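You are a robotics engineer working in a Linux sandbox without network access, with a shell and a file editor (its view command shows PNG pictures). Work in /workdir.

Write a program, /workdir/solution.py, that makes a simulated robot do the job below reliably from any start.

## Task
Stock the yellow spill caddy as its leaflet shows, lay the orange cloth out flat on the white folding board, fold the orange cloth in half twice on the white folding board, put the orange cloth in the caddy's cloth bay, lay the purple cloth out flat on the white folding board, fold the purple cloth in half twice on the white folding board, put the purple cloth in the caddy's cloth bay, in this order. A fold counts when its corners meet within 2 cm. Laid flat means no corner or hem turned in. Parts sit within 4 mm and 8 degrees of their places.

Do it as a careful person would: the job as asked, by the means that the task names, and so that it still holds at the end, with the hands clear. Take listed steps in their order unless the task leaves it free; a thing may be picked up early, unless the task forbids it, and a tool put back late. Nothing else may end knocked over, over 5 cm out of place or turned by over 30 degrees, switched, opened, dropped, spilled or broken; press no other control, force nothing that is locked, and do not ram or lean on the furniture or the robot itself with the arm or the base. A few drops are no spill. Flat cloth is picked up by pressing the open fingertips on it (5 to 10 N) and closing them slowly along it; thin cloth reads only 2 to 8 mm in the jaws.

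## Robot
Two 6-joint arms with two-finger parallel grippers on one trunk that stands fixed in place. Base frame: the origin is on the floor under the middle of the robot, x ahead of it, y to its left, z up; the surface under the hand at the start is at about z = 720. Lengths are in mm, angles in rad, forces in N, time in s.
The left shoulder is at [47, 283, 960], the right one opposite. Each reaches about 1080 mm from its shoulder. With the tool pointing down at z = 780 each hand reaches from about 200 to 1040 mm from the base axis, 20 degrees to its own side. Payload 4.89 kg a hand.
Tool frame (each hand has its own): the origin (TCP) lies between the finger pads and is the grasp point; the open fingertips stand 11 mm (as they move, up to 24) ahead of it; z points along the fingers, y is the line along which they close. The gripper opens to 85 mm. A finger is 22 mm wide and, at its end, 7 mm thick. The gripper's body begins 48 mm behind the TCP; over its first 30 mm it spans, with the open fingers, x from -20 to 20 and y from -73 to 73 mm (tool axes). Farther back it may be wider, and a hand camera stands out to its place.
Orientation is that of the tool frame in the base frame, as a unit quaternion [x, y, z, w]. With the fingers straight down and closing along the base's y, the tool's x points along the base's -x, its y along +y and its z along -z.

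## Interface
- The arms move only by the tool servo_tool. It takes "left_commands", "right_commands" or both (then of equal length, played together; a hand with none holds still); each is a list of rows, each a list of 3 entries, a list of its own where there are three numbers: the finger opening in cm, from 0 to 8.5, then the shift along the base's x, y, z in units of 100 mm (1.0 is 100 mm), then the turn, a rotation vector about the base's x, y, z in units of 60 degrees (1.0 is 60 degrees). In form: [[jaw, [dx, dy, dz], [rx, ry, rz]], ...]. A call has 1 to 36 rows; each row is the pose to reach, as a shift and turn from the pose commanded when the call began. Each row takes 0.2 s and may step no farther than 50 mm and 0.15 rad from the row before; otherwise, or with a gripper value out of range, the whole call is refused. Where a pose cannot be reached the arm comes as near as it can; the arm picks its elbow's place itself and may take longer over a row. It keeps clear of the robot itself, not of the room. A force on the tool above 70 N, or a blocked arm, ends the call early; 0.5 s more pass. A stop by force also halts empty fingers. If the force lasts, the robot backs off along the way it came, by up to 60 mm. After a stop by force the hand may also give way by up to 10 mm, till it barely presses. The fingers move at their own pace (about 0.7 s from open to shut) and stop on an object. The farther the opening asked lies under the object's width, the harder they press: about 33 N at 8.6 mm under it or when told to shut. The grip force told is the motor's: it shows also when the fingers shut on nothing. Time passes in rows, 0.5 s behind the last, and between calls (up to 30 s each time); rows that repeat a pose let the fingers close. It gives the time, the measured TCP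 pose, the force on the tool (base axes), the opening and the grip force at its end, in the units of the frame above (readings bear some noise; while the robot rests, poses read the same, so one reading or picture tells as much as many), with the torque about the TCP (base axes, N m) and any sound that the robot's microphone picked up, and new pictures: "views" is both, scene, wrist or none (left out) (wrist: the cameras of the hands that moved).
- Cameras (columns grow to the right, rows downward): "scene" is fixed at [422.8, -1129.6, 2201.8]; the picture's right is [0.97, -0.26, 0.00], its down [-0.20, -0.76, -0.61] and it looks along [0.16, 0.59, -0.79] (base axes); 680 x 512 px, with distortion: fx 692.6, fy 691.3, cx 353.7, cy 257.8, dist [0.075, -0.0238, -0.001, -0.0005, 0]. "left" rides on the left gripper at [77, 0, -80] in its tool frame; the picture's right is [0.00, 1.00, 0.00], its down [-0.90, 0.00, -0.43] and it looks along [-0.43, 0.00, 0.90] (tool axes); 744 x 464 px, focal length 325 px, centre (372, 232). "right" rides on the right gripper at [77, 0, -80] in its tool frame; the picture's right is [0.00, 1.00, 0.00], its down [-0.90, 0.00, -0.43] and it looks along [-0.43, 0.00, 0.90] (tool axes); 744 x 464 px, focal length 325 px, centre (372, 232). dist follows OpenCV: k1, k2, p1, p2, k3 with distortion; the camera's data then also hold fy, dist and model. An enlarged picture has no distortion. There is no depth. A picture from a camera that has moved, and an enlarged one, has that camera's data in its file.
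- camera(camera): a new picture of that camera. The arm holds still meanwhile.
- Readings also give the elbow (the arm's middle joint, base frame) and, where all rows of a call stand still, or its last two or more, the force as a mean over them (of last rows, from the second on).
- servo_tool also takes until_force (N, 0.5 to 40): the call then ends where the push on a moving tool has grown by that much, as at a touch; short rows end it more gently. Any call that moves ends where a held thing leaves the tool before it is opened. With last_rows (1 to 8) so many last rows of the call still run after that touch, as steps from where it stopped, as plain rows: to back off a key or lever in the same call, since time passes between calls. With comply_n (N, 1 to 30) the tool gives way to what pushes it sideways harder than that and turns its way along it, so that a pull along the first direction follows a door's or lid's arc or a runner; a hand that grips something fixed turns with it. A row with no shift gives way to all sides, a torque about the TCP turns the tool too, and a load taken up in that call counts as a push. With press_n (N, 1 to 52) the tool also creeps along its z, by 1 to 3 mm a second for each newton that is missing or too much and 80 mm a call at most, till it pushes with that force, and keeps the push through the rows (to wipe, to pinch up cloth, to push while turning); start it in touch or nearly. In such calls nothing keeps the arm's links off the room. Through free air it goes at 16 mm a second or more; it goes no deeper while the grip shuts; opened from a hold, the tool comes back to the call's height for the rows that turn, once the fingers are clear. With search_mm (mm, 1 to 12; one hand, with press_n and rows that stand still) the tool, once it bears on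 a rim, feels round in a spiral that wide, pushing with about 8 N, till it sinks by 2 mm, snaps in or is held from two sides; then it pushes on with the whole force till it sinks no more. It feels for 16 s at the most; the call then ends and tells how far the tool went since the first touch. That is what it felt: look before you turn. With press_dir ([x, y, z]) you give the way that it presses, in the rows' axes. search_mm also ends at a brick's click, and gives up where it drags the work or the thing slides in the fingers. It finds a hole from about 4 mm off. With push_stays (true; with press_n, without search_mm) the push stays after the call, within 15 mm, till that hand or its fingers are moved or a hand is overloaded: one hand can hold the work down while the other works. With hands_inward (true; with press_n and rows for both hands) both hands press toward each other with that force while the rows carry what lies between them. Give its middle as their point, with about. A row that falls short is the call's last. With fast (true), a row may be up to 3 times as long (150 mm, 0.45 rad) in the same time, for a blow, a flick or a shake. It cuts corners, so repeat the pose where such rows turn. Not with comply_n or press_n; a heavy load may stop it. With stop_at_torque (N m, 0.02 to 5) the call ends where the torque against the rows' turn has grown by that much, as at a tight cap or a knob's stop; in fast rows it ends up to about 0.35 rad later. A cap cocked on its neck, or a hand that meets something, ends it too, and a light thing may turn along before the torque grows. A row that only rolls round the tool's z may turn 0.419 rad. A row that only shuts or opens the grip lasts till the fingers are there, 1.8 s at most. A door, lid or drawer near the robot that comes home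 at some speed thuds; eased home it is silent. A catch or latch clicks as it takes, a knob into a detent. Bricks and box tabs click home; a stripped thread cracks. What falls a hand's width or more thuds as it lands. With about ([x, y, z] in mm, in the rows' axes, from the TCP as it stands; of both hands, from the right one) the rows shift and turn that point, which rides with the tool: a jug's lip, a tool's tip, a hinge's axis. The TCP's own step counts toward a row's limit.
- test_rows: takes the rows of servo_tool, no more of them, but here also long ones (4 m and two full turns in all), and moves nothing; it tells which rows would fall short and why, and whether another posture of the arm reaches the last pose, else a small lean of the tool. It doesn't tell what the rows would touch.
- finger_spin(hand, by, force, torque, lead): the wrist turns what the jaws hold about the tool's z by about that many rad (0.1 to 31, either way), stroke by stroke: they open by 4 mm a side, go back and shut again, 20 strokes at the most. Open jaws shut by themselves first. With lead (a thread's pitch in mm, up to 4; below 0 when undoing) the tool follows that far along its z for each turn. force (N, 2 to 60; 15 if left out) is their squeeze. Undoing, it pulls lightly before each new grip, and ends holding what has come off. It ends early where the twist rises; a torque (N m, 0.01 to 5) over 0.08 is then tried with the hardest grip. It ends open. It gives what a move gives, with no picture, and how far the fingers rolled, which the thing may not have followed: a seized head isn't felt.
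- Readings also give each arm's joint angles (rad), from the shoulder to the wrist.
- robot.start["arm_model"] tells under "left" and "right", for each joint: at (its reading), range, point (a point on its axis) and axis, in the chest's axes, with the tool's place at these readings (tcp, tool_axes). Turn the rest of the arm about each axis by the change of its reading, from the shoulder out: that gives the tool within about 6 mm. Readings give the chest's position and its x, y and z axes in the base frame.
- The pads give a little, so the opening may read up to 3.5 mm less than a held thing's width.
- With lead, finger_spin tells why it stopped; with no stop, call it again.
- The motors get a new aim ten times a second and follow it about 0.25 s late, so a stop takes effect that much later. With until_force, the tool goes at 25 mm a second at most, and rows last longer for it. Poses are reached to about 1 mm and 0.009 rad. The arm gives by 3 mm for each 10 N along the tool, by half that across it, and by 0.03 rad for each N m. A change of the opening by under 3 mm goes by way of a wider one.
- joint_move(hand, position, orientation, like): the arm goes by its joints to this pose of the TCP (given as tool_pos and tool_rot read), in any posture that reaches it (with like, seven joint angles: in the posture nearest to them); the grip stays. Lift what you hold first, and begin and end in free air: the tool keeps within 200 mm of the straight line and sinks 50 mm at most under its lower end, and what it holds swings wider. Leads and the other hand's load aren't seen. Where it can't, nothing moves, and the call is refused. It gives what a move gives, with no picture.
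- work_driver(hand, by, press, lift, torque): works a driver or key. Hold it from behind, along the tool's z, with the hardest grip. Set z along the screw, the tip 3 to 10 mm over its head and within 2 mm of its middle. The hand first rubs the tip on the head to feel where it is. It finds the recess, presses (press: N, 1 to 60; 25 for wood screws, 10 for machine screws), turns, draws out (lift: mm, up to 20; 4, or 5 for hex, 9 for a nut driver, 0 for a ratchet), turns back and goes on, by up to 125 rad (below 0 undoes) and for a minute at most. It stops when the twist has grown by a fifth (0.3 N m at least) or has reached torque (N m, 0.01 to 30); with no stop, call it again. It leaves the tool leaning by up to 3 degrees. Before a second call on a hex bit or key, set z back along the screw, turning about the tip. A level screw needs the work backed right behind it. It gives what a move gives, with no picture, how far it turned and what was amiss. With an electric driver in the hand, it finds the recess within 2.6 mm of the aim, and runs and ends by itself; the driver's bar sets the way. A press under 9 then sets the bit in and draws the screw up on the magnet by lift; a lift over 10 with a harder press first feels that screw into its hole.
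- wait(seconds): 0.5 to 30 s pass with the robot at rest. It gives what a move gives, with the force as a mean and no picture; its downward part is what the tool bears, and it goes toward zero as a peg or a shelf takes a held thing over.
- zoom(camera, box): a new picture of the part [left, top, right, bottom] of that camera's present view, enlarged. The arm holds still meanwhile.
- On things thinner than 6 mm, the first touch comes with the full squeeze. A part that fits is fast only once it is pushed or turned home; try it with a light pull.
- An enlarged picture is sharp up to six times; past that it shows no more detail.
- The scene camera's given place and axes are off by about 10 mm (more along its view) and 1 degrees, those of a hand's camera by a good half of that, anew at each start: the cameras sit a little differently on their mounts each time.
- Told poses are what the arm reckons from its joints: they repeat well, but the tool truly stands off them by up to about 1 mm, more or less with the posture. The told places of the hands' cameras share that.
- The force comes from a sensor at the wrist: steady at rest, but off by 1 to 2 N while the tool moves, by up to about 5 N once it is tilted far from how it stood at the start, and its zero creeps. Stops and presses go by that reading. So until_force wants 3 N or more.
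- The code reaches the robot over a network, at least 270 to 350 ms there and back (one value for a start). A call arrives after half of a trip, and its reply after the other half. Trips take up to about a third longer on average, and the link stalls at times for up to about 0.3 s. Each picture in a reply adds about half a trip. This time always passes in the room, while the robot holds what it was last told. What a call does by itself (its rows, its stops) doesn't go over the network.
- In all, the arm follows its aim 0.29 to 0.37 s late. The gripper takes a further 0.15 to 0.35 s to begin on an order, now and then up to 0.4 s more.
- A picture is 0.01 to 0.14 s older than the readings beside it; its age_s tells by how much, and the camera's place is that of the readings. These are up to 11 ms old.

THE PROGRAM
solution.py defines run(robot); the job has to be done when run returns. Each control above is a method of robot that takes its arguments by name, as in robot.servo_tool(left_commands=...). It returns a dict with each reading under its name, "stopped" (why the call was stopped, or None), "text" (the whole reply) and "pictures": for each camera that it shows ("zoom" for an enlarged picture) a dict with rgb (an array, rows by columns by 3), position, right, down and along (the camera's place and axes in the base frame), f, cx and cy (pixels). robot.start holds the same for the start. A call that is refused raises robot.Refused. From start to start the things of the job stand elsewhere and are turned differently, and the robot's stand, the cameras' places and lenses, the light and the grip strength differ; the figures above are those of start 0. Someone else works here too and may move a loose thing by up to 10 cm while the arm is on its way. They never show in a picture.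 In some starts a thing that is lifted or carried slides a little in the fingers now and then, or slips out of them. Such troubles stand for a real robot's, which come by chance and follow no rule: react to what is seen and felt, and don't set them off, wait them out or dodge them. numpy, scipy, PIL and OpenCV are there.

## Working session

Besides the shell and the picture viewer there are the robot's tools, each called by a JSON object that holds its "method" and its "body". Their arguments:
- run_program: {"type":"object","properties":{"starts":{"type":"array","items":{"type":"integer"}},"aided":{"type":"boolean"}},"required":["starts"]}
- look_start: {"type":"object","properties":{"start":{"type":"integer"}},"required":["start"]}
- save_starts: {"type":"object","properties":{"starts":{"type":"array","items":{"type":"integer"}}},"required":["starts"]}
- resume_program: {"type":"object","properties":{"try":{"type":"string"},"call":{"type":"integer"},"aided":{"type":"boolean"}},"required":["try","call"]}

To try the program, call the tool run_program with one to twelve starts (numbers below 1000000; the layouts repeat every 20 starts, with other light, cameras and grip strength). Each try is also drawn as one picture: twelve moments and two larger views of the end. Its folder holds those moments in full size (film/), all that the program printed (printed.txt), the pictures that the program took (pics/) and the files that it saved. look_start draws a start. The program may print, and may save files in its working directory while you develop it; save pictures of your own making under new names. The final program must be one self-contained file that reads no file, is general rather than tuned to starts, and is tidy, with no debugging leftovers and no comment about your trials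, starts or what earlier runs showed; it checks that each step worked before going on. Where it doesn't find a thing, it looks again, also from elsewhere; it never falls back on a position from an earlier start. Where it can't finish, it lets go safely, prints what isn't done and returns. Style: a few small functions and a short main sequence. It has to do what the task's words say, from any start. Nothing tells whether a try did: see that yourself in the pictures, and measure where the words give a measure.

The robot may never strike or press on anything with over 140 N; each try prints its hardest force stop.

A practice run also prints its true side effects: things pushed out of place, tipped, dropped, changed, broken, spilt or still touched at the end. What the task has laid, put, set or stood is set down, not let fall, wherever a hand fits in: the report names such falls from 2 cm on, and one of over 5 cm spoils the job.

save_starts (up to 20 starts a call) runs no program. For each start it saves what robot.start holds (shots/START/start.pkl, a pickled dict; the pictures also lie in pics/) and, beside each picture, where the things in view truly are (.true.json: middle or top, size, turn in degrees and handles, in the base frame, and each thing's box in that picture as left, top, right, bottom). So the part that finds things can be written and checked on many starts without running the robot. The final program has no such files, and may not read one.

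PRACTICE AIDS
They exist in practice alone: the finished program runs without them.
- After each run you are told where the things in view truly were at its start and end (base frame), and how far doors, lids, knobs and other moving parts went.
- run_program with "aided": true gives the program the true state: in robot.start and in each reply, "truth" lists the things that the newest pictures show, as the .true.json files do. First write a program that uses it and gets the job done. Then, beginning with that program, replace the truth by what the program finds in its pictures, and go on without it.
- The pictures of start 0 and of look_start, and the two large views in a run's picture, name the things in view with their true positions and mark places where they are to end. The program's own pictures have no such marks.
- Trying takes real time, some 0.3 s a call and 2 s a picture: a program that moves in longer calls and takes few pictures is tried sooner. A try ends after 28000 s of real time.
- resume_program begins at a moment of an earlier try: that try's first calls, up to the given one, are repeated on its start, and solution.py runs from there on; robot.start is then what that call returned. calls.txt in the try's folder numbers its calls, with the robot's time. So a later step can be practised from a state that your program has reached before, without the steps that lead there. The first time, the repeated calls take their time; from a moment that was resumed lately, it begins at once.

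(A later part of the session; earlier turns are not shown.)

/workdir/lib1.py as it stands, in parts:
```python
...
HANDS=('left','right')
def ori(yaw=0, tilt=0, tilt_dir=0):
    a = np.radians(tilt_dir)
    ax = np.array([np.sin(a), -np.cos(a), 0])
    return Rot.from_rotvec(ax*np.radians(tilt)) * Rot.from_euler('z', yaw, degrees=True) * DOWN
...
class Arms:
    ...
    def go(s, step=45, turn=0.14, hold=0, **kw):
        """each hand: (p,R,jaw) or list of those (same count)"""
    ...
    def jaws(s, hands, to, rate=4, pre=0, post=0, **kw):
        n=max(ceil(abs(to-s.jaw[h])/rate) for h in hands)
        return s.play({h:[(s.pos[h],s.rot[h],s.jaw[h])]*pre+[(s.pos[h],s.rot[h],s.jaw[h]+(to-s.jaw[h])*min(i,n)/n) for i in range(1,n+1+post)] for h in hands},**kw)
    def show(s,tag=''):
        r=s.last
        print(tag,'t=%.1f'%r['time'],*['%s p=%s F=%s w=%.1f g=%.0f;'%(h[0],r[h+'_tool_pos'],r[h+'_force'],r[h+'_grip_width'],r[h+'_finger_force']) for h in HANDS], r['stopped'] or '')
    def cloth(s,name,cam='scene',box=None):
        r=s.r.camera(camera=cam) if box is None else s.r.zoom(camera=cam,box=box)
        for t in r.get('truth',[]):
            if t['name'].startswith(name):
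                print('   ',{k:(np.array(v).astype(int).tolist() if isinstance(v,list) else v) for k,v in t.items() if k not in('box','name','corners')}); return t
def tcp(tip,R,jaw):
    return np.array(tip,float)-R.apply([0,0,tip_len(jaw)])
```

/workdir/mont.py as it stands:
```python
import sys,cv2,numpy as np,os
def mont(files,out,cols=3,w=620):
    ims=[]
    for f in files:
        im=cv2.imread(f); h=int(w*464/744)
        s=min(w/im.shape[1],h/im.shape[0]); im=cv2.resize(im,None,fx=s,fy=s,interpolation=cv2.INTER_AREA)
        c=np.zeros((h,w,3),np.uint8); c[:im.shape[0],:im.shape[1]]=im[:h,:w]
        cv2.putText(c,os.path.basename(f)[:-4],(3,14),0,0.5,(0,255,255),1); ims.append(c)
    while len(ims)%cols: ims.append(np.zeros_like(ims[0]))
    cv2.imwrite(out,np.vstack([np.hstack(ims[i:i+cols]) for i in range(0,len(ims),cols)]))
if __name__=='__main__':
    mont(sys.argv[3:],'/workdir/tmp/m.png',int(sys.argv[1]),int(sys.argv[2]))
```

{"method": "run_program", "body": {"starts": [0], "aided": true}}

```text
start 0: the program ran to its end; ended at 26 s after 12 calls; force stops 0; side effects: sk orange is still touched; picture: runs/005_start0/film.png
truly, at the start (base frame, mm): spill caddy middle [798.0, -406.0, 735.0], turned -102.0 degrees; granule shaker middle [936.0, -196.0, 772.0], turned -97.0 degrees; degreaser bottle middle [741.0, -199.0, 767.0], turned -84.0 degrees; glove tube middle [620.0, -204.0, 762.0], turned -105.0 degrees; waste bag tube middle [879.0, -211.0, 762.0], turned -90.0 degrees; test strip tube middle [834.0, -180.0, 755.0], turned -93.0 degrees; bag tie tube middle [692.0, -209.0, 757.0], turned -108.0 degrees; orange cloth middle [704.0, 321.0, 736.0], its own corners [[745.0, 402.0, 721.0], [621.0, 398.0, 721.0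], [648.0, 230.0, 724.0], [787.0, 245.0, 747.0]], 34% lying open; white folding board top [785.0, 30.0, 723.0], turned -90.0 degrees; caddy's cloth bay top [805.0, -376.0, 724.0], turned -102.0 degrees; purple cloth middle [919.0, 318.0, 733.0], its own corners [[958.0, 425.0, 732.0], [866.0, 414.0, 721.0], [864.0, 229.0, 721.0], [1009.0, 255.0, 721.0]], 34% lying open
truly, at the end (base frame, mm): spill caddy middle [798.0, -406.0, 735.0], turned -102.0 degrees; granule shaker middle [936.0, -196.0, 772.0], turned -97.0 degrees; degreaser bottle middle [741.0, -199.0, 767.0], turned -84.0 degrees; glove tube middle [620.0, -204.0, 762.0], turned -105.0 degrees; waste bag tube middle [879.0, -211.0, 762.0], turned -90.0 degrees; test strip tube middle [834.0, -180.0, 755.0], turned -93.0 degrees; bag tie tube middle [692.0, -209.0, 757.0], turned -108.0 degrees; orange cloth middle [716.0, 140.0, 1004.0], its own corners [[670.0, 192.0, 943.0], [682.0, 159.0, 1140.0], [667.0, 140.0, 932.0], [749.0, 81.0, 837.0]], 18% lying open; white folding board top [785.0, 30.0, 723.0], turned -90.0 degrees; caddy's cloth bay top [805.0, -376.0, 724.0], turned -102.0 degrees; purple cloth middle [919.0, 318.0, 733.0], its own corners [[958.0, 425.0, 732.0], [866.0, 414.0, 721.0], [864.0, 229.0, 721.0], [1009.0, 255.0, 721.0]], 34% lying open
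over t=3.3 l p=[638.0, 381.1, 746.5] F=[-0.2, -0.6, -0.2] w=36.5 g=0; r p=[600.1, -399.8, 999.7] F=[0.2, 0.1, -0.2] w=85.3 g=0; 
press t=5.7 l p=[637.9, 380.7, 743.9] F=[0.7, 0.5, 6.5] w=36.7 g=1; r p=[599.8, -400.0, 999.8] F=[0.4, -0.4, -0.1] w=85.3 g=0; 
pinch t=10.3 l p=[638.6, 380.3, 747.5] F=[0.5, -1.5, 7.4] w=1.9 g=33; r p=[599.8, -400.1, 999.8] F=[0.0, -0.3, 0.6] w=85.3 g=0; 
lift t=12.1 l p=[637.1, 381.3, 786.7] F=[0.2, -0.1, -0.6] w=1.6 g=33; r p=[600.0, -399.9, 999.7] F=[-0.2, -0.5, 0.7] w=85.3 g=0; 
    {'centre': [700, 324, 738], 'top_z': 777.0, 'own_corners': [[758, 411, 721], [620, 390, 747], [648, 229, 724], [787, 245, 747]], 'lies_open': 0.37}
lift t=15.2 l p=[637.6, 381.0, 950.2] F=[0.1, -0.1, -0.6] w=1.6 g=32; r p=[600.0, -399.9, 999.7] F=[-0.2, -0.3, 0.0] w=85.3 g=0; 
    {'centre': [679, 344, 793], 'top_z': 935.0, 'own_corners': [[676, 467, 721], [621, 390, 910], [612, 302, 721], [752, 221, 721]], 'lies_open': 0.33}
lift t=20.5 l p=[699.5, 150.2, 1179.4] F=[-0.2, -0.3, -0.6] w=1.6 g=33; r p=[600.0, -399.9, 999.7] F=[0.2, -0.1, -0.3] w=85.3 g=0; 
    {'centre': [716, 144, 1004], 'top_z': 1165.0, 'own_corners': [[666, 197, 945], [682, 159, 1140], [666, 144, 933], [753, 90, 835]], 'lies_open': 0.18}
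    {'centre': [717, 141, 1004], 'top_z': 1165.0, 'own_corners': [[670, 193, 943], [682, 159, 1140], [667, 141, 932], [749, 82, 836]], 'lies_open': 0.18}
82.52975749969482
```

```bash
cd /workdir; cat > last.sh <<'EOF'
#!/bin/bash
# usage: last.sh [cols] [width]
d=$(ls -d /workdir/runs/* | tail -1); echo $d; cat $d/printed.txt | cut -c1-330
python3 /workdir/mont.py ${1:-3} ${2:-520} $(ls $d/pics/*.png | grep -v 000_)
EOF
chmod +x last.sh; ./last.sh
```

```text
/workdir/runs/005_start0
over t=3.3 l p=[638.0, 381.1, 746.5] F=[-0.2, -0.6, -0.2] w=36.5 g=0; r p=[600.1, -399.8, 999.7] F=[0.2, 0.1, -0.2] w=85.3 g=0; 
press t=5.7 l p=[637.9, 380.7, 743.9] F=[0.7, 0.5, 6.5] w=36.7 g=1; r p=[599.8, -400.0, 999.8] F=[0.4, -0.4, -0.1] w=85.3 g=0; 
pinch t=10.3 l p=[638.6, 380.3, 747.5] F=[0.5, -1.5, 7.4] w=1.9 g=33; r p=[599.8, -400.1, 999.8] F=[0.0, -0.3, 0.6] w=85.3 g=0; 
lift t=12.1 l p=[637.1, 381.3, 786.7] F=[0.2, -0.1, -0.6] w=1.6 g=33; r p=[600.0, -399.9, 999.7] F=[-0.2, -0.5, 0.7] w=85.3 g=0; 
    {'centre': [700, 324, 738], 'top_z': 777.0, 'own_corners': [[758, 411, 721], [620, 390, 747], [648, 229, 724], [787, 245, 747]], 'lies_open': 0.37}
lift t=15.2 l p=[637.6, 381.0, 950.2] F=[0.1, -0.1, -0.6] w=1.6 g=32; r p=[600.0, -399.9, 999.7] F=[-0.2, -0.3, 0.0] w=85.3 g=0; 
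    {'centre': [679, 344, 793], 'top_z': 935.0, 'own_corners': [[676, 467, 721], [621, 390, 910], [612, 302, 721], [752, 221, 721]], 'lies_open': 0.33}
lift t=20.5 l p=[699.5, 150.2, 1179.4] F=[-0.2, -0.3, -0.6] w=1.6 g=33; r p=[600.0, -399.9, 999.7] F=[0.2, -0.1, -0.3] w=85.3 g=0; 
    {'centre': [716, 144, 1004], 'top_z': 1165.0, 'own_corners': [[666, 197, 945], [682, 159, 1140], [666, 144, 933], [753, 90, 835]], 'lies_open': 0.18}
    {'centre': [717, 141, 1004], 'top_z': 1165.0, 'own_corners': [[670, 193, 943], [682, 159, 1140], [667, 141, 932], [749, 82, 836]], 'lies_open': 0.18}
82.52975749969482
```

View /workdir/tmp/m.png

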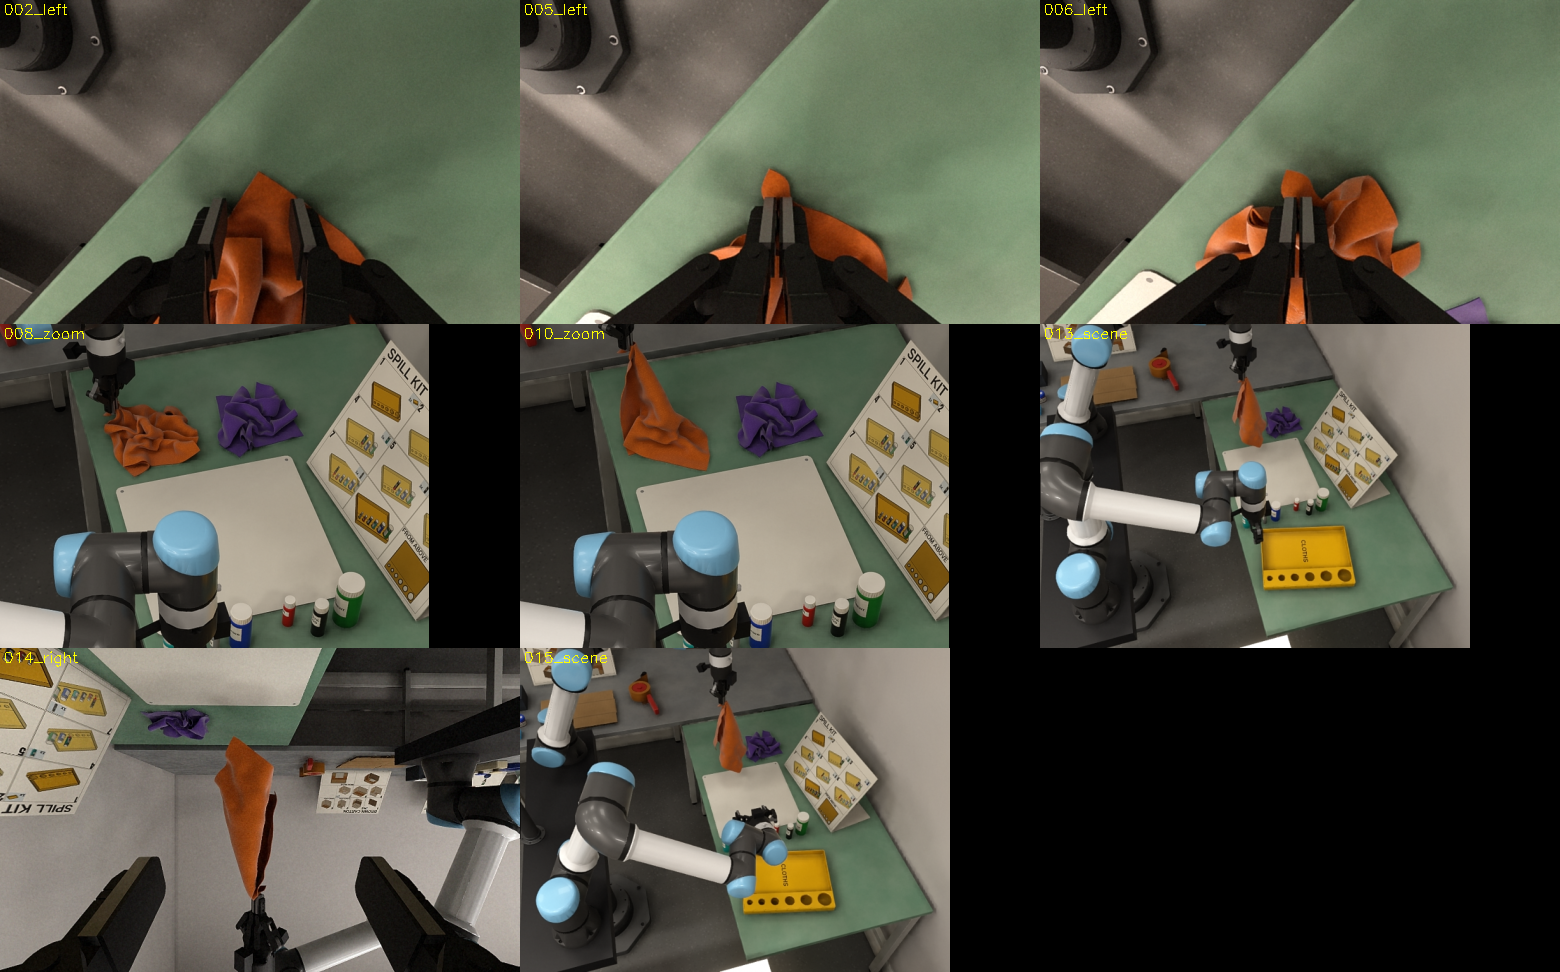

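```bash
cd /workdir; cat >> lib1.py <<'EOF'
BASE={'left':np.array([60,420.]),'right':np.array([60,-420.])}
def ang(v): return np.degrees(np.arctan2(v[1],v[0]))
def unit(v): v=np.array(v,float); return v/np.linalg.norm(v)
def dirv(a): return np.array([np.cos(np.radians(a)),np.sin(np.radians(a))])
def wrap(a,m=360): return (a+m/2)%m-m/2
def pinch(A, spots, jaw=34, force=7, z=724, rate=4, views=None):
    """spots: hand -> (xy, R)"""
    A.go(**{h:[(tcp([*g,800],R,jaw),R,jaw),(tcp([*g,z+3],R,jaw),R,jaw)] for h,(g,R) in spots.items()},step=35)
    A.jaws(list(spots),0,rate=rate,pre=6,post=3,press_n=force,**({'views':views} if views else {})); A.show('pinch')
def overview(A,name,h='left',p=(770,60,1000),other=None):
    A.go(**{h:(p,ori(0,-15),85)},**(other or {}))
    return A.cloth(name,h)
BOX=[230,90,480,310]
EOF
cat lib1.py > solution.py; cat >> solution.py <<'EOF'
def run(robot):
    A = Arms(robot)
    t0=time.time()
    c=np.array([648,230.]); d=dirv(30)
    g=c+d*15
    R=ori(30)
    A.go(right=([600,-400,1000],None,None))
    pinch(A,{'left':(g,R)},jaw=28,views='wrist')
    A.go(left=[([g[0]-10,g[1]-30,770],None,None),([740,-110,765],ori(70),None),([740,-115,752],None,None)],step=25); A.show('drag')
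    A.go(left=(None,None,40),hold=3)
    A.go(left=([740,-115,850],None,None))
    overview(A,'orange')
    print(time.time()-t0)
EOF
```

```text
(no output)
```

{"method": "run_program", "body": {"starts": [0], "aided": true}}

```text
start 0: the program ran to its end; ended at 26 s after 8 calls; force stops 0; side effects: none; picture: runs/006_start0/film.png
truly, at the start (base frame, mm): spill caddy middle [798.0, -406.0, 735.0], turned -102.0 degrees; granule shaker middle [936.0, -196.0, 772.0], turned -97.0 degrees; degreaser bottle middle [741.0, -199.0, 767.0], turned -84.0 degrees; glove tube middle [620.0, -204.0, 762.0], turned -105.0 degrees; waste bag tube middle [879.0, -211.0, 762.0], turned -90.0 degrees; test strip tube middle [834.0, -180.0, 755.0], turned -93.0 degrees; bag tie tube middle [692.0, -209.0, 757.0], turned -108.0 degrees; orange cloth middle [704.0, 321.0, 736.0], its own corners [[745.0, 402.0, 721.0], [621.0, 398.0, 721.0], [648.0, 230.0, 724.0], [787.0, 245.0, 747.0]], 34% lying open; white folding board top [785.0, 30.0, 723.0], turned -90.0 degrees; caddy's cloth bay top [805.0, -376.0, 724.0], turned -102.0 degrees; purple cloth middle [919.0, 318.0, 733.0], its own corners [[958.0, 425.0, 732.0], [866.0, 414.0, 721.0], [864.0, 229.0, 721.0], [1009.0, 255.0, 721.0]], 34% lying open
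truly, at the end (base frame, mm): spill caddy middle [798.0, -406.0, 735.0], turned -102.0 degrees; granule shaker middle [936.0, -196.0, 772.0], turned -97.0 degrees; degreaser bottle middle [741.0, -199.0, 767.0], turned -84.0 degrees; glove tube middle [620.0, -204.0, 762.0], turned -105.0 degrees; waste bag tube middle [879.0, -211.0, 762.0], turned -90.0 degrees; test strip tube middle [834.0, -180.0, 755.0], turned -93.0 degrees; bag tie tube middle [692.0, -209.0, 757.0], turned -108.0 degrees; orange cloth middle [700.0, 22.0, 726.0], its own corners [[737.0, 215.0, 724.0], [572.0, 41.0, 662.0], [734.0, -125.0, 728.0], [860.0, -39.0, 724.0]], 78% lying open; white folding board top [785.0, 30.0, 723.0], turned -90.0 degrees; caddy's cloth bay top [805.0, -376.0, 724.0], turned -102.0 degrees; purple cloth middle [919.0, 318.0, 733.0], its own corners [[958.0, 425.0, 732.0], [866.0, 414.0, 721.0], [864.0, 229.0, 721.0], [1009.0, 255.0, 721.0]], 34% lying open; spill kit leaflet middle [1116.0, -14.0, 853.0], turned -81.0 degrees
pinch t=13.5 l p=[661.3, 237.5, 746.7] F=[-1.4, 0.1, 7.1] w=5.9 g=16; r p=[599.8, -399.9, 1000.5] F=[0.0, -0.1, 0.2] w=85.3 g=0; 
drag t=18.1 l p=[739.7, -115.1, 751.3] F=[-0.3, 0.8, 3.8] w=1.6 g=33; r p=[599.9, -400.1, 1000.4] F=[0.3, 0.2, -0.1] w=85.3 g=0; 
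    {'centre': [700, 22, 726], 'top_z': 759.0, 'own_corners': [[737, 215, 724], [572, 41, 662], [734, -125, 728], [860, -39, 724]], 'lies_open': 0.78}
69.77588987350464
```

```bash
cd /workdir; ./last.sh 2 744 | head -1
```

```text
/workdir/runs/006_start0
```

View /workdir/tmp/m.png

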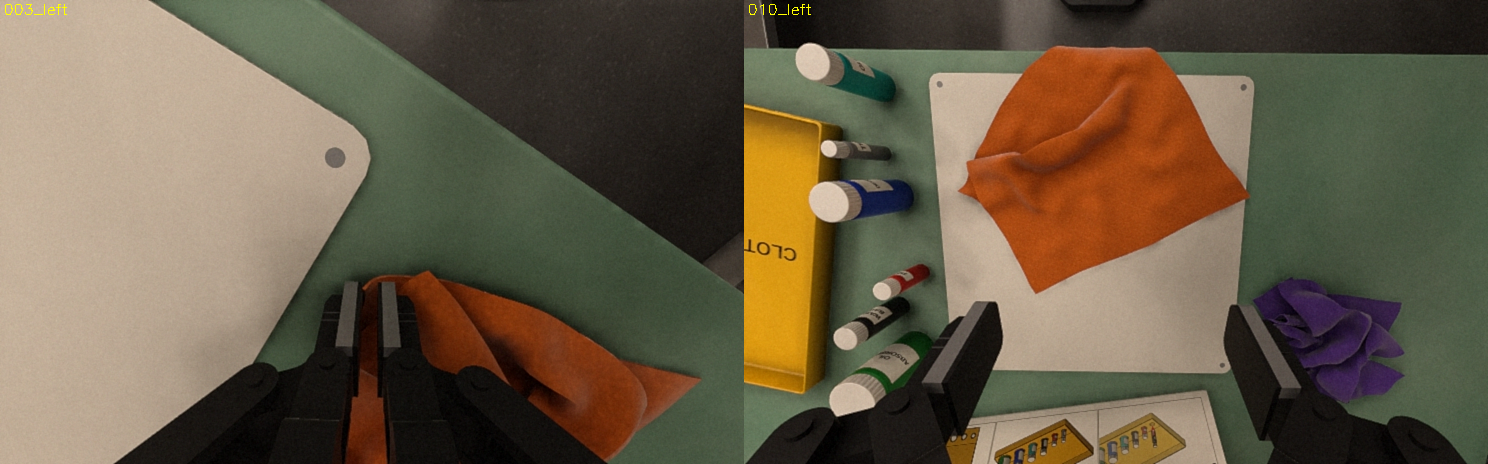

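```bash
cd /workdir; cat lib1.py > solution.py; cat >> solution.py <<'EOF'
def run(robot):
    A = Arms(robot)
    t0=time.time()
    cl=np.array([737,215.]); cr=np.array([860,-39.])
    e=ang(cl-cr)  # edge direction
    dl=e+135; dr=e+45
    gl=cl+dirv(dl)*22; gr=cr+dirv(dr)*22
    print(wrap(dl,180),wrap(dr,180))
    # the far edge is held; the body lies toward the robot
    yl=wrap(dl,180); yr=wrap(dr,180)
    A.go(left=([*gl,900],ori(yl),34),right=([*gr,950],ori(yr),34))
    pinch(A,{'left':(gl,ori(yl)),'right':(gr,ori(yr))},views='wrist')
    w=np.linalg.norm(gl-gr)/2
    print(w)
    A.go(left=([*gl,850],None,None),right=([*gr,850],None,None),step=25); A.show('up'); 
    A.go(left=([760,30+w,1080],ori(45),None),right=([760,30-w,1080],ori(-45),None),step=25,hold=4); A.show('hang'); A.cloth('orange',box=BOX)
    for k in (5,10):
        A.go(left=([760,30+w+k,1080],None,None),right=([760,30-w-k,1080],None,None),step=25,hold=2); A.show('hang'); 
    A.cloth('orange',box=BOX)
    print(time.time()-t0)
EOF
```

```text
(no output)
```

{"method": "resume_program", "body": {"try": "runs/006_start0", "call": 8, "aided": true}}

```text
start 0: the program ran to its end; ended at 55 s after 9 calls; force stops 0; side effects: sk orange is still touched; picture: runs/007_start0/film.png
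truly, at the start (base frame, mm): spill caddy middle [798.0, -406.0, 735.0], turned -102.0 degrees; granule shaker middle [936.0, -196.0, 772.0], turned -97.0 degrees; degreaser bottle middle [741.0, -199.0, 767.0], turned -84.0 degrees; glove tube middle [620.0, -204.0, 762.0], turned -105.0 degrees; waste bag tube middle [879.0, -211.0, 762.0], turned -90.0 degrees; test strip tube middle [834.0, -180.0, 755.0], turned -93.0 degrees; bag tie tube middle [692.0, -209.0, 757.0], turned -108.0 degrees; orange cloth middle [704.0, 321.0, 736.0], its own corners [[745.0, 402.0, 721.0], [621.0, 398.0, 721.0], [648.0, 230.0, 724.0], [787.0, 245.0, 747.0]], 34% lying open; white folding board top [785.0, 30.0, 723.0], turned -90.0 degrees; caddy's cloth bay top [805.0, -376.0, 724.0], turned -102.0 degrees; purple cloth middle [919.0, 318.0, 733.0], its own corners [[958.0, 425.0, 732.0], [866.0, 414.0, 721.0], [864.0, 229.0, 721.0], [1009.0, 255.0, 721.0]], 34% lying open
truly, at the end (base frame, mm): spill caddy middle [798.0, -406.0, 735.0], turned -102.0 degrees; granule shaker middle [936.0, -196.0, 772.0], turned -97.0 degrees; degreaser bottle middle [741.0, -199.0, 767.0], turned -84.0 degrees; glove tube middle [620.0, -204.0, 762.0], turned -105.0 degrees; waste bag tube middle [879.0, -211.0, 762.0], turned -90.0 degrees; test strip tube middle [834.0, -180.0, 755.0], turned -93.0 degrees; bag tie tube middle [692.0, -209.0, 757.0], turned -108.0 degrees; orange cloth middle [739.0, 26.0, 955.0], its own corners [[774.0, 177.0, 1059.0], [729.0, 171.0, 835.0], [739.0, -100.0, 816.0], [782.0, -95.0, 1042.0]], 15% lying open; caddy's cloth bay top [805.0, -376.0, 724.0], turned -102.0 degrees; purple cloth middle [919.0, 318.0, 733.0], its own corners [[958.0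, 425.0, 732.0], [866.0, 414.0, 721.0], [864.0, 229.0, 721.0], [1009.0, 255.0, 721.0]], 34% lying open
70.83867767571002 -19.161322324289983
pinch t=44.0 l p=[730.9, 194.1, 748.1] F=[0.9, -0.6, 6.9] w=2.7 g=12; r p=[839.8, -31.0, 748.9] F=[-0.5, 1.0, 6.8] w=1.6 g=33; 
125.55087954439013
up t=46.4 l p=[728.8, 194.3, 845.4] F=[0.3, -0.4, -0.7] w=2.7 g=12; r p=[838.7, -33.1, 845.4] F=[-0.3, 0.2, -0.7] w=1.1 g=32; 
hang t=50.4 l p=[759.2, 156.2, 1080.3] F=[0.1, -0.2, -0.4] w=2.4 g=12; r p=[759.7, -95.3, 1079.2] F=[-0.2, -0.1, -0.5] w=0.8 g=33; 
    {'centre': [741, 26, 950], 'top_z': 1065.0, 'own_corners': [[774, 170, 1059], [729, 173, 834], [742, -101, 811], [781, -88, 1040]], 'lies_open': 0.15}
hang t=52.5 l p=[760.7, 160.3, 1080.1] F=[-0.2, -1.3, -0.6] w=2.4 g=12; r p=[760.5, -100.7, 1080.6] F=[0.0, 1.5, -0.1] w=0.8 g=33; 
hang t=54.1 l p=[759.8, 163.8, 1080.0] F=[-0.1, -5.8, -0.5] w=2.7 g=12; r p=[760.0, -104.2, 1080.8] F=[-0.2, 5.4, 0.0] w=0.8 g=33; 
    {'centre': [739, 26, 955], 'top_z': 1064.0, 'own_corners': [[774, 177, 1059], [729, 170, 835], [739, -100, 816], [782, -95, 1042]], 'lies_open': 0.15}
106.51738929748535
```

```bash
cd /workdir; ./last.sh 3 600 | head -1
```

```text
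/workdir/runs/007_start0
```

View /workdir/tmp/m.png

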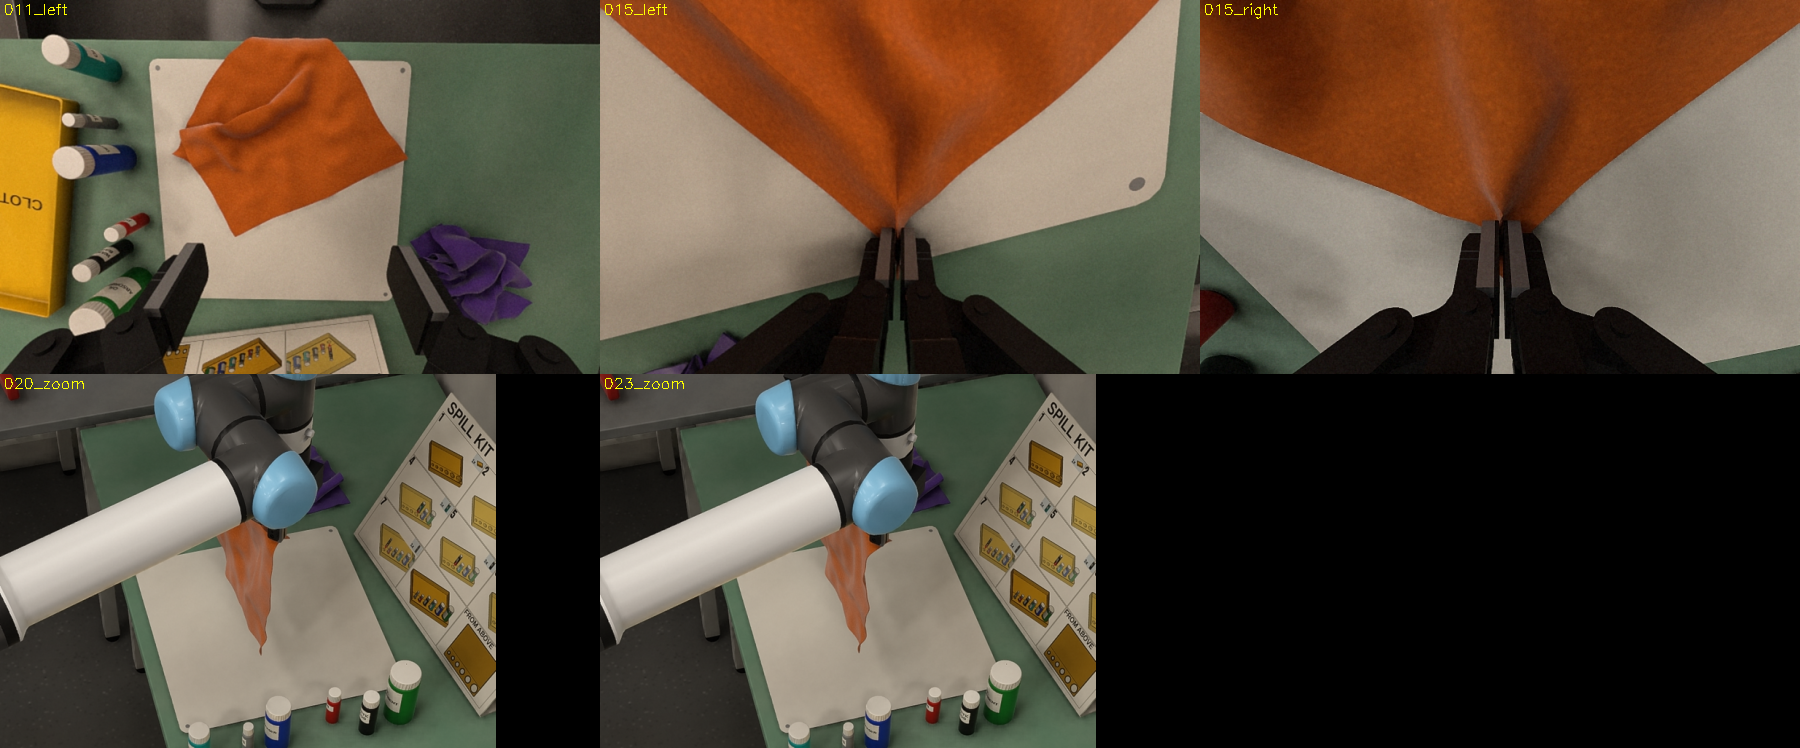

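```bash
cd /workdir; cat lib1.py > solution.py; cat >> solution.py <<'EOF'
def run(robot):
    A = Arms(robot)
    t0=time.time()
    w=131
    def both(pts,**kw): return A.go(left=[([x,30+w,z],None,None) for x,z in pts],right=[([x,30-w,z],None,None) for x,z in pts],**kw)
    both([(600,1020)],step=30,hold=3)
    both([(610,960),(680,860),(760,790),(830,760),(880,752)],step=25,views='wrist'); A.show('laid')
    A.jaws(HANDS,34,rate=8,post=2,views='wrist'); A.show('open')
    both([(880,850)],step=25)
    overview(A,'orange',other={'right':([650,-350,1000],ori(0),85)})
    print(time.time()-t0)
EOF
```

```text
(no output)
```

{"method": "resume_program", "body": {"try": "runs/007_start0", "call": 17, "aided": true}}

```text
start 0: the program ran to its end; ended at 74 s after 6 calls; force stops 0; side effects: none; picture: runs/008_start0/film.png
truly, at the start (base frame, mm): spill caddy middle [798.0, -406.0, 735.0], turned -102.0 degrees; granule shaker middle [936.0, -196.0, 772.0], turned -97.0 degrees; degreaser bottle middle [741.0, -199.0, 767.0], turned -84.0 degrees; glove tube middle [620.0, -204.0, 762.0], turned -105.0 degrees; waste bag tube middle [879.0, -211.0, 762.0], turned -90.0 degrees; test strip tube middle [834.0, -180.0, 755.0], turned -93.0 degrees; bag tie tube middle [692.0, -209.0, 757.0], turned -108.0 degrees; orange cloth middle [704.0, 321.0, 736.0], its own corners [[745.0, 402.0, 721.0], [621.0, 398.0, 721.0], [648.0, 230.0, 724.0], [787.0, 245.0, 747.0]], 34% lying open; white folding board top [785.0, 30.0, 723.0], turned -90.0 degrees; caddy's cloth bay top [805.0, -376.0, 724.0], turned -102.0 degrees; purple cloth middle [919.0, 318.0, 733.0], its own corners [[958.0, 425.0, 732.0], [866.0, 414.0, 721.0], [864.0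, 229.0, 721.0], [1009.0, 255.0, 721.0]], 34% lying open
truly, at the end (base frame, mm): spill caddy middle [798.0, -406.0, 735.0], turned -102.0 degrees; granule shaker middle [936.0, -196.0, 772.0], turned -97.0 degrees; degreaser bottle middle [741.0, -199.0, 767.0], turned -84.0 degrees; glove tube middle [620.0, -204.0, 762.0], turned -105.0 degrees; waste bag tube middle [879.0, -211.0, 762.0], turned -90.0 degrees; test strip tube middle [834.0, -180.0, 755.0], turned -93.0 degrees; bag tie tube middle [692.0, -209.0, 757.0], turned -108.0 degrees; orange cloth middle [762.0, 19.0, 724.0], its own corners [[899.0, 169.0, 726.0], [628.0, 159.0, 724.0], [631.0, -120.0, 725.0], [906.0, -102.0, 724.0]], 100% lying open; white folding board top [785.0, 30.0, 723.0], turned -90.0 degrees; caddy's cloth bay top [805.0, -376.0, 724.0], turned -102.0 degrees; purple cloth middle [919.0, 318.0, 733.0], its own corners [[958.0, 425.0, 732.0], [866.0, 414.0, 721.0], [864.0, 229.0, 721.0], [1009.0, 255.0, 721.0]], 34% lying open; spill kit leaflet middle [1116.0, -14.0, 853.0], turned -81.0 degrees
laid t=62.5 l p=[879.5, 161.2, 751.3] F=[0.0, -1.9, 0.5] w=2.4 g=11; r p=[879.6, -101.4, 752.2] F=[-1.0, 2.0, 0.2] w=0.8 g=33; 
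open t=67.7 l p=[879.6, 161.4, 751.5] F=[-0.6, -0.1, -0.5] w=34.0 g=0; r p=[879.5, -101.5, 752.0] F=[-0.8, -0.3, 0.1] w=34.3 g=0; 
    {'centre': [762, 19, 724], 'top_z': 731.0, 'own_corners': [[899, 169, 726], [628, 159, 724], [631, -120, 725], [906, -102, 724]], 'lies_open': 1.0}
47.558732748031616
```

```bash
cd /workdir; ./last.sh 3 600 | head -1; cat runs/007*/calls.txt
```

```text
/workdir/runs/008_start0
1 1.5 s servo_tool
2 4.1 s servo_tool
3 13.5 s servo_tool
4 18.1 s servo_tool
5 20.4 s servo_tool
6 22.0 s servo_tool
7 24.8 s servo_tool
8 25.2 s camera
9 29.4 s servo_tool
10 32.8 s servo_tool
11 44.0 s servo_tool
12 46.4 s servo_tool
13 50.4 s servo_tool
14 50.7 s zoom
15 52.5 s servo_tool
16 54.1 s servo_tool
17 54.5 s zoom
```

View /workdir/tmp/m.png

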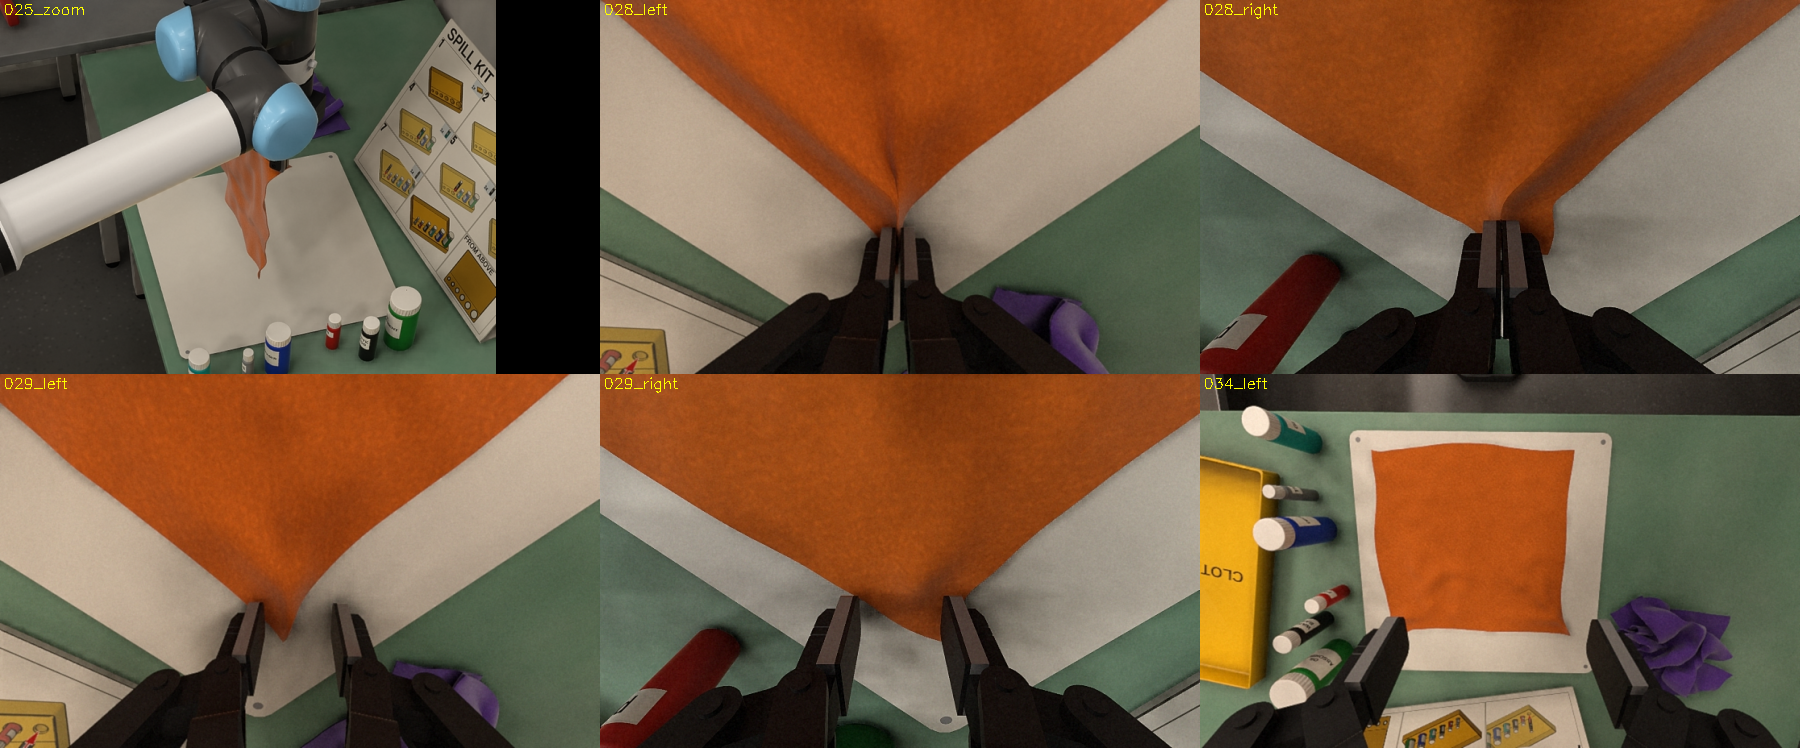

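```bash
cd /workdir; cat lib1.py > solution.py; cat >> solution.py <<'EOF'
def run(robot):
    A = Arms(robot)
    t0=time.time()
    FL,NL,NR,FR=np.array([[899, 169], [628, 159], [631, -120], [906, -102]],float)
    k=15
    g={'left':FL+[-k,-k],'right':FR+[-k,k]}; e={'left':NL+[k,-k],'right':NR+[k,k]}
    R={'left':ori(45),'right':ori(-45)}
    A.go(**{h:([*g[h],900],R[h],34) for h in HANDS})
    pinch(A,{h:(g[h],R[h]) for h in HANDS})
    prof=[(0.02,20),(0.25,80),(0.5,112),(0.75,80),(1,22),(1,7)]
    A.go(**{h:[([*(g[h]+(e[h]-g[h])*u),747+z],None,None) for u,z in prof] for h in HANDS},step=20,views='wrist'); A.show('laid')
    A.jaws(HANDS,40,rate=20,post=2,views='wrist'); A.show('open')
    A.go(**{h:([*e[h],850],None,None) for h in HANDS},step=25)
    overview(A,'orange',p=(740,30,930),other={'right':([650,-350,1000],ori(0),85)})
    print(time.time()-t0)
EOF
```

```text
(no output)
```

{"method": "resume_program", "body": {"try": "runs/008_start0", "call": 23, "aided": true}}

```text
start 0: the program ran to its end; ended at 120 s after 8 calls; force stops 0; side effects: none; picture: runs/009_start0/film.png
truly, at the start (base frame, mm): spill caddy middle [798.0, -406.0, 735.0], turned -102.0 degrees; granule shaker middle [936.0, -196.0, 772.0], turned -97.0 degrees; degreaser bottle middle [741.0, -199.0, 767.0], turned -84.0 degrees; glove tube middle [620.0, -204.0, 762.0], turned -105.0 degrees; waste bag tube middle [879.0, -211.0, 762.0], turned -90.0 degrees; test strip tube middle [834.0, -180.0, 755.0], turned -93.0 degrees; bag tie tube middle [692.0, -209.0, 757.0], turned -108.0 degrees; orange cloth middle [704.0, 321.0, 736.0], its own corners [[745.0, 402.0, 721.0], [621.0, 398.0, 721.0], [648.0, 230.0, 724.0], [787.0, 245.0, 747.0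]], 34% lying open; white folding board top [785.0, 30.0, 723.0], turned -90.0 degrees; caddy's cloth bay top [805.0, -376.0, 724.0], turned -102.0 degrees; purple cloth middle [919.0, 318.0, 733.0], its own corners [[958.0, 425.0, 732.0], [866.0, 414.0, 721.0], [864.0, 229.0, 721.0], [1009.0, 255.0, 721.0]], 34% lying open
truly, at the end (base frame, mm): spill caddy middle [798.0, -406.0, 735.0], turned -102.0 degrees; granule shaker middle [936.0, -196.0, 772.0], turned -97.0 degrees; degreaser bottle middle [741.0, -199.0, 767.0], turned -84.0 degrees; glove tube middle [620.0, -204.0, 762.0], turned -105.0 degrees; waste bag tube middle [879.0, -211.0, 762.0], turned -90.0 degrees; test strip tube middle [834.0, -180.0, 755.0], turned -93.0 degrees; bag tie tube middle [692.0, -209.0, 757.0], turned -108.0 degrees; orange cloth middle [686.0, 21.0, 727.0], its own corners [[656.0, 161.0, 724.0], [635.0, 157.0, 724.0], [657.0, -113.0, 724.0], [685.0, -97.0, 729.0]], 45% lying open; white folding board top [785.0, 30.0, 723.0], turned -90.0 degrees; caddy's cloth bay top [805.0, -376.0, 724.0], turned -102.0 degrees; purple cloth middle [919.0, 318.0, 733.0], its own corners [[958.0, 425.0, 732.0], [866.0, 414.0, 721.0], [864.0, 229.0, 721.0], [1009.0, 255.0, 721.0]], 34% lying open; spill kit leaflet middle [1116.0, -14.0, 853.0], turned -81.0 degrees
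pinch t=106.0 l p=[884.1, 152.0, 747.9] F=[1.4, -0.4, 6.4] w=3.5 g=6; r p=[891.0, -88.1, 748.7] F=[1.3, 0.1, 8.0] w=0.3 g=33; 
laid t=111.0 l p=[642.2, 144.3, 750.4] F=[0.0, -1.0, 1.8] w=3.5 g=7; r p=[645.7, -105.1, 750.7] F=[-0.8, 0.8, 4.9] w=0.3 g=32; 
open t=113.8 l p=[641.9, 144.4, 750.4] F=[0.1, -0.2, 0.1] w=40.5 g=0; r p=[645.4, -104.9, 749.7] F=[0.1, -0.6, 1.1] w=40.5 g=0; 
    {'centre': [686, 21, 727], 'top_z': 740.0, 'own_corners': [[656, 161, 724], [635, 157, 724], [657, -113, 724], [685, -97, 729]], 'lies_open': 0.45}
119.76278805732727
```

```bash
cd /workdir; ./last.sh 3 600 | head -1
```

```text
/workdir/runs/009_start0
```

View /workdir/tmp/m.png

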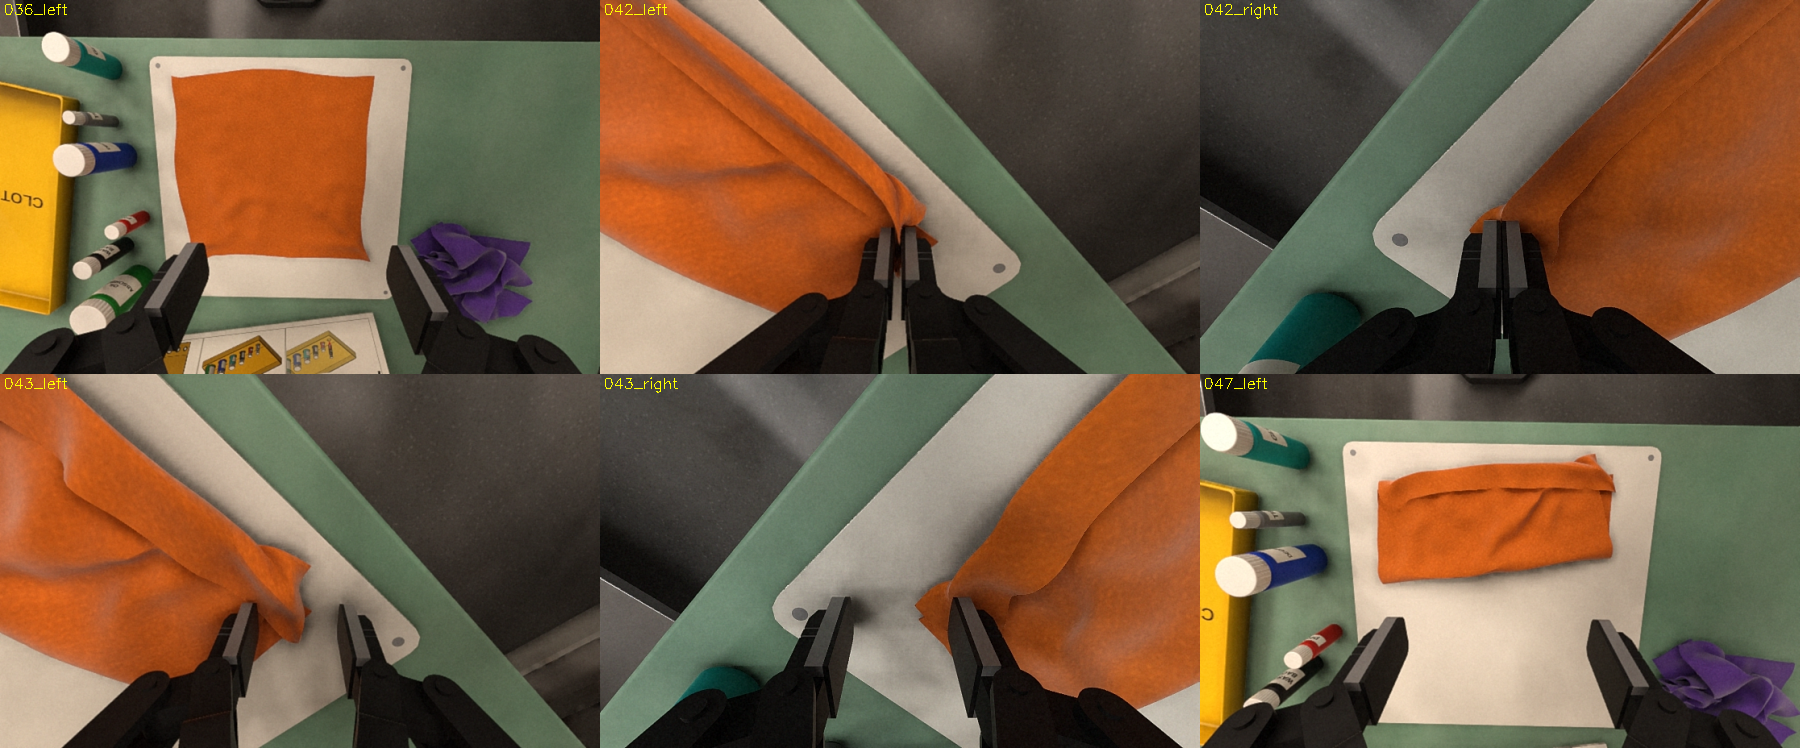

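```bash
cd /workdir; tail -9 runs/009*/calls.txt; cat >> lib1.py <<'EOF'
def low_tcp(tip,R,jaw):
    """TCP that puts the middle of the fingertips over tip[:2] and their lowest edge at tip[2]"""
    p=tcp(tip,R,jaw); M=R.as_matrix()
    return p+[0,0,abs(M[2,0])*9+abs(M[2,1])*(jaw/2+5)]
def pinch2(A, spots, jaw=24, force=7, z=724, n=3, views=None):
    A.go(**{h:[(low_tcp([*g,780],R,jaw),R,jaw),(low_tcp([*g,z+1],R,jaw),R,jaw)] for h,(g,R) in spots.items()},step=35)
    A.jaws(list(spots),jaw,pre=2,press_n=force,**({'views':views} if views else {})); A.show('press')
    A.jaws(list(spots),0,rate=jaw/n+.01,post=1,press_n=force,**({'views':views} if views else {})); A.show('pinch')
EOF
cat lib1.py > solution.py; cat >> solution.py <<'EOF'
def run(robot):
    A = Arms(robot)
    t0=time.time()
    FL,NL,NR,FR=np.array([[899, 169], [628, 159], [631, -120], [906, -102]],float)
    kx,ky=2,18
    g={'left':FL+[-kx-2,-ky],'right':FR+[-kx,ky]}; e={'left':NL+[kx,-ky],'right':NR+[kx,ky]}
    R={'left':ori(0),'right':ori(0)}
    A.go(**{h:([*g[h],900],R[h],24) for h in HANDS})
    pinch2(A,{h:(g[h],R[h]) for h in HANDS},views='wrist')
    prof=[(0.02,20,0),(0.25,80,10),(0.5,118,25),(0.75,80,40),(1,25,50),(1,4,50)]
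    A.go(**{h:[(low_tcp([*(g[h]+(e[h]-g[h])*u),724+z],ori(0,t),0),ori(0,t),None) for u,z,t in prof] for h in HANDS},step=20,views='wrist'); A.show('laid')
    A.go(**{h:(None,None,30) for h in HANDS},hold=1); A.show('open')
    A.go(**{h:(A.pos[h]+[-50,0,50],None,None) for h in HANDS},step=25)
    overview(A,'orange',p=(740,30,930),other={'right':([650,-350,1000],ori(0),85)})
    print(time.time()-t0)
EOF
```

```text
23 73.9 s camera
24 76.9 s servo_tool
25 80.0 s servo_tool
26 106.0 s servo_tool
27 111.0 s servo_tool
28 113.8 s servo_tool
29 116.1 s servo_tool
30 119.4 s servo_tool
31 119.8 s camera
```

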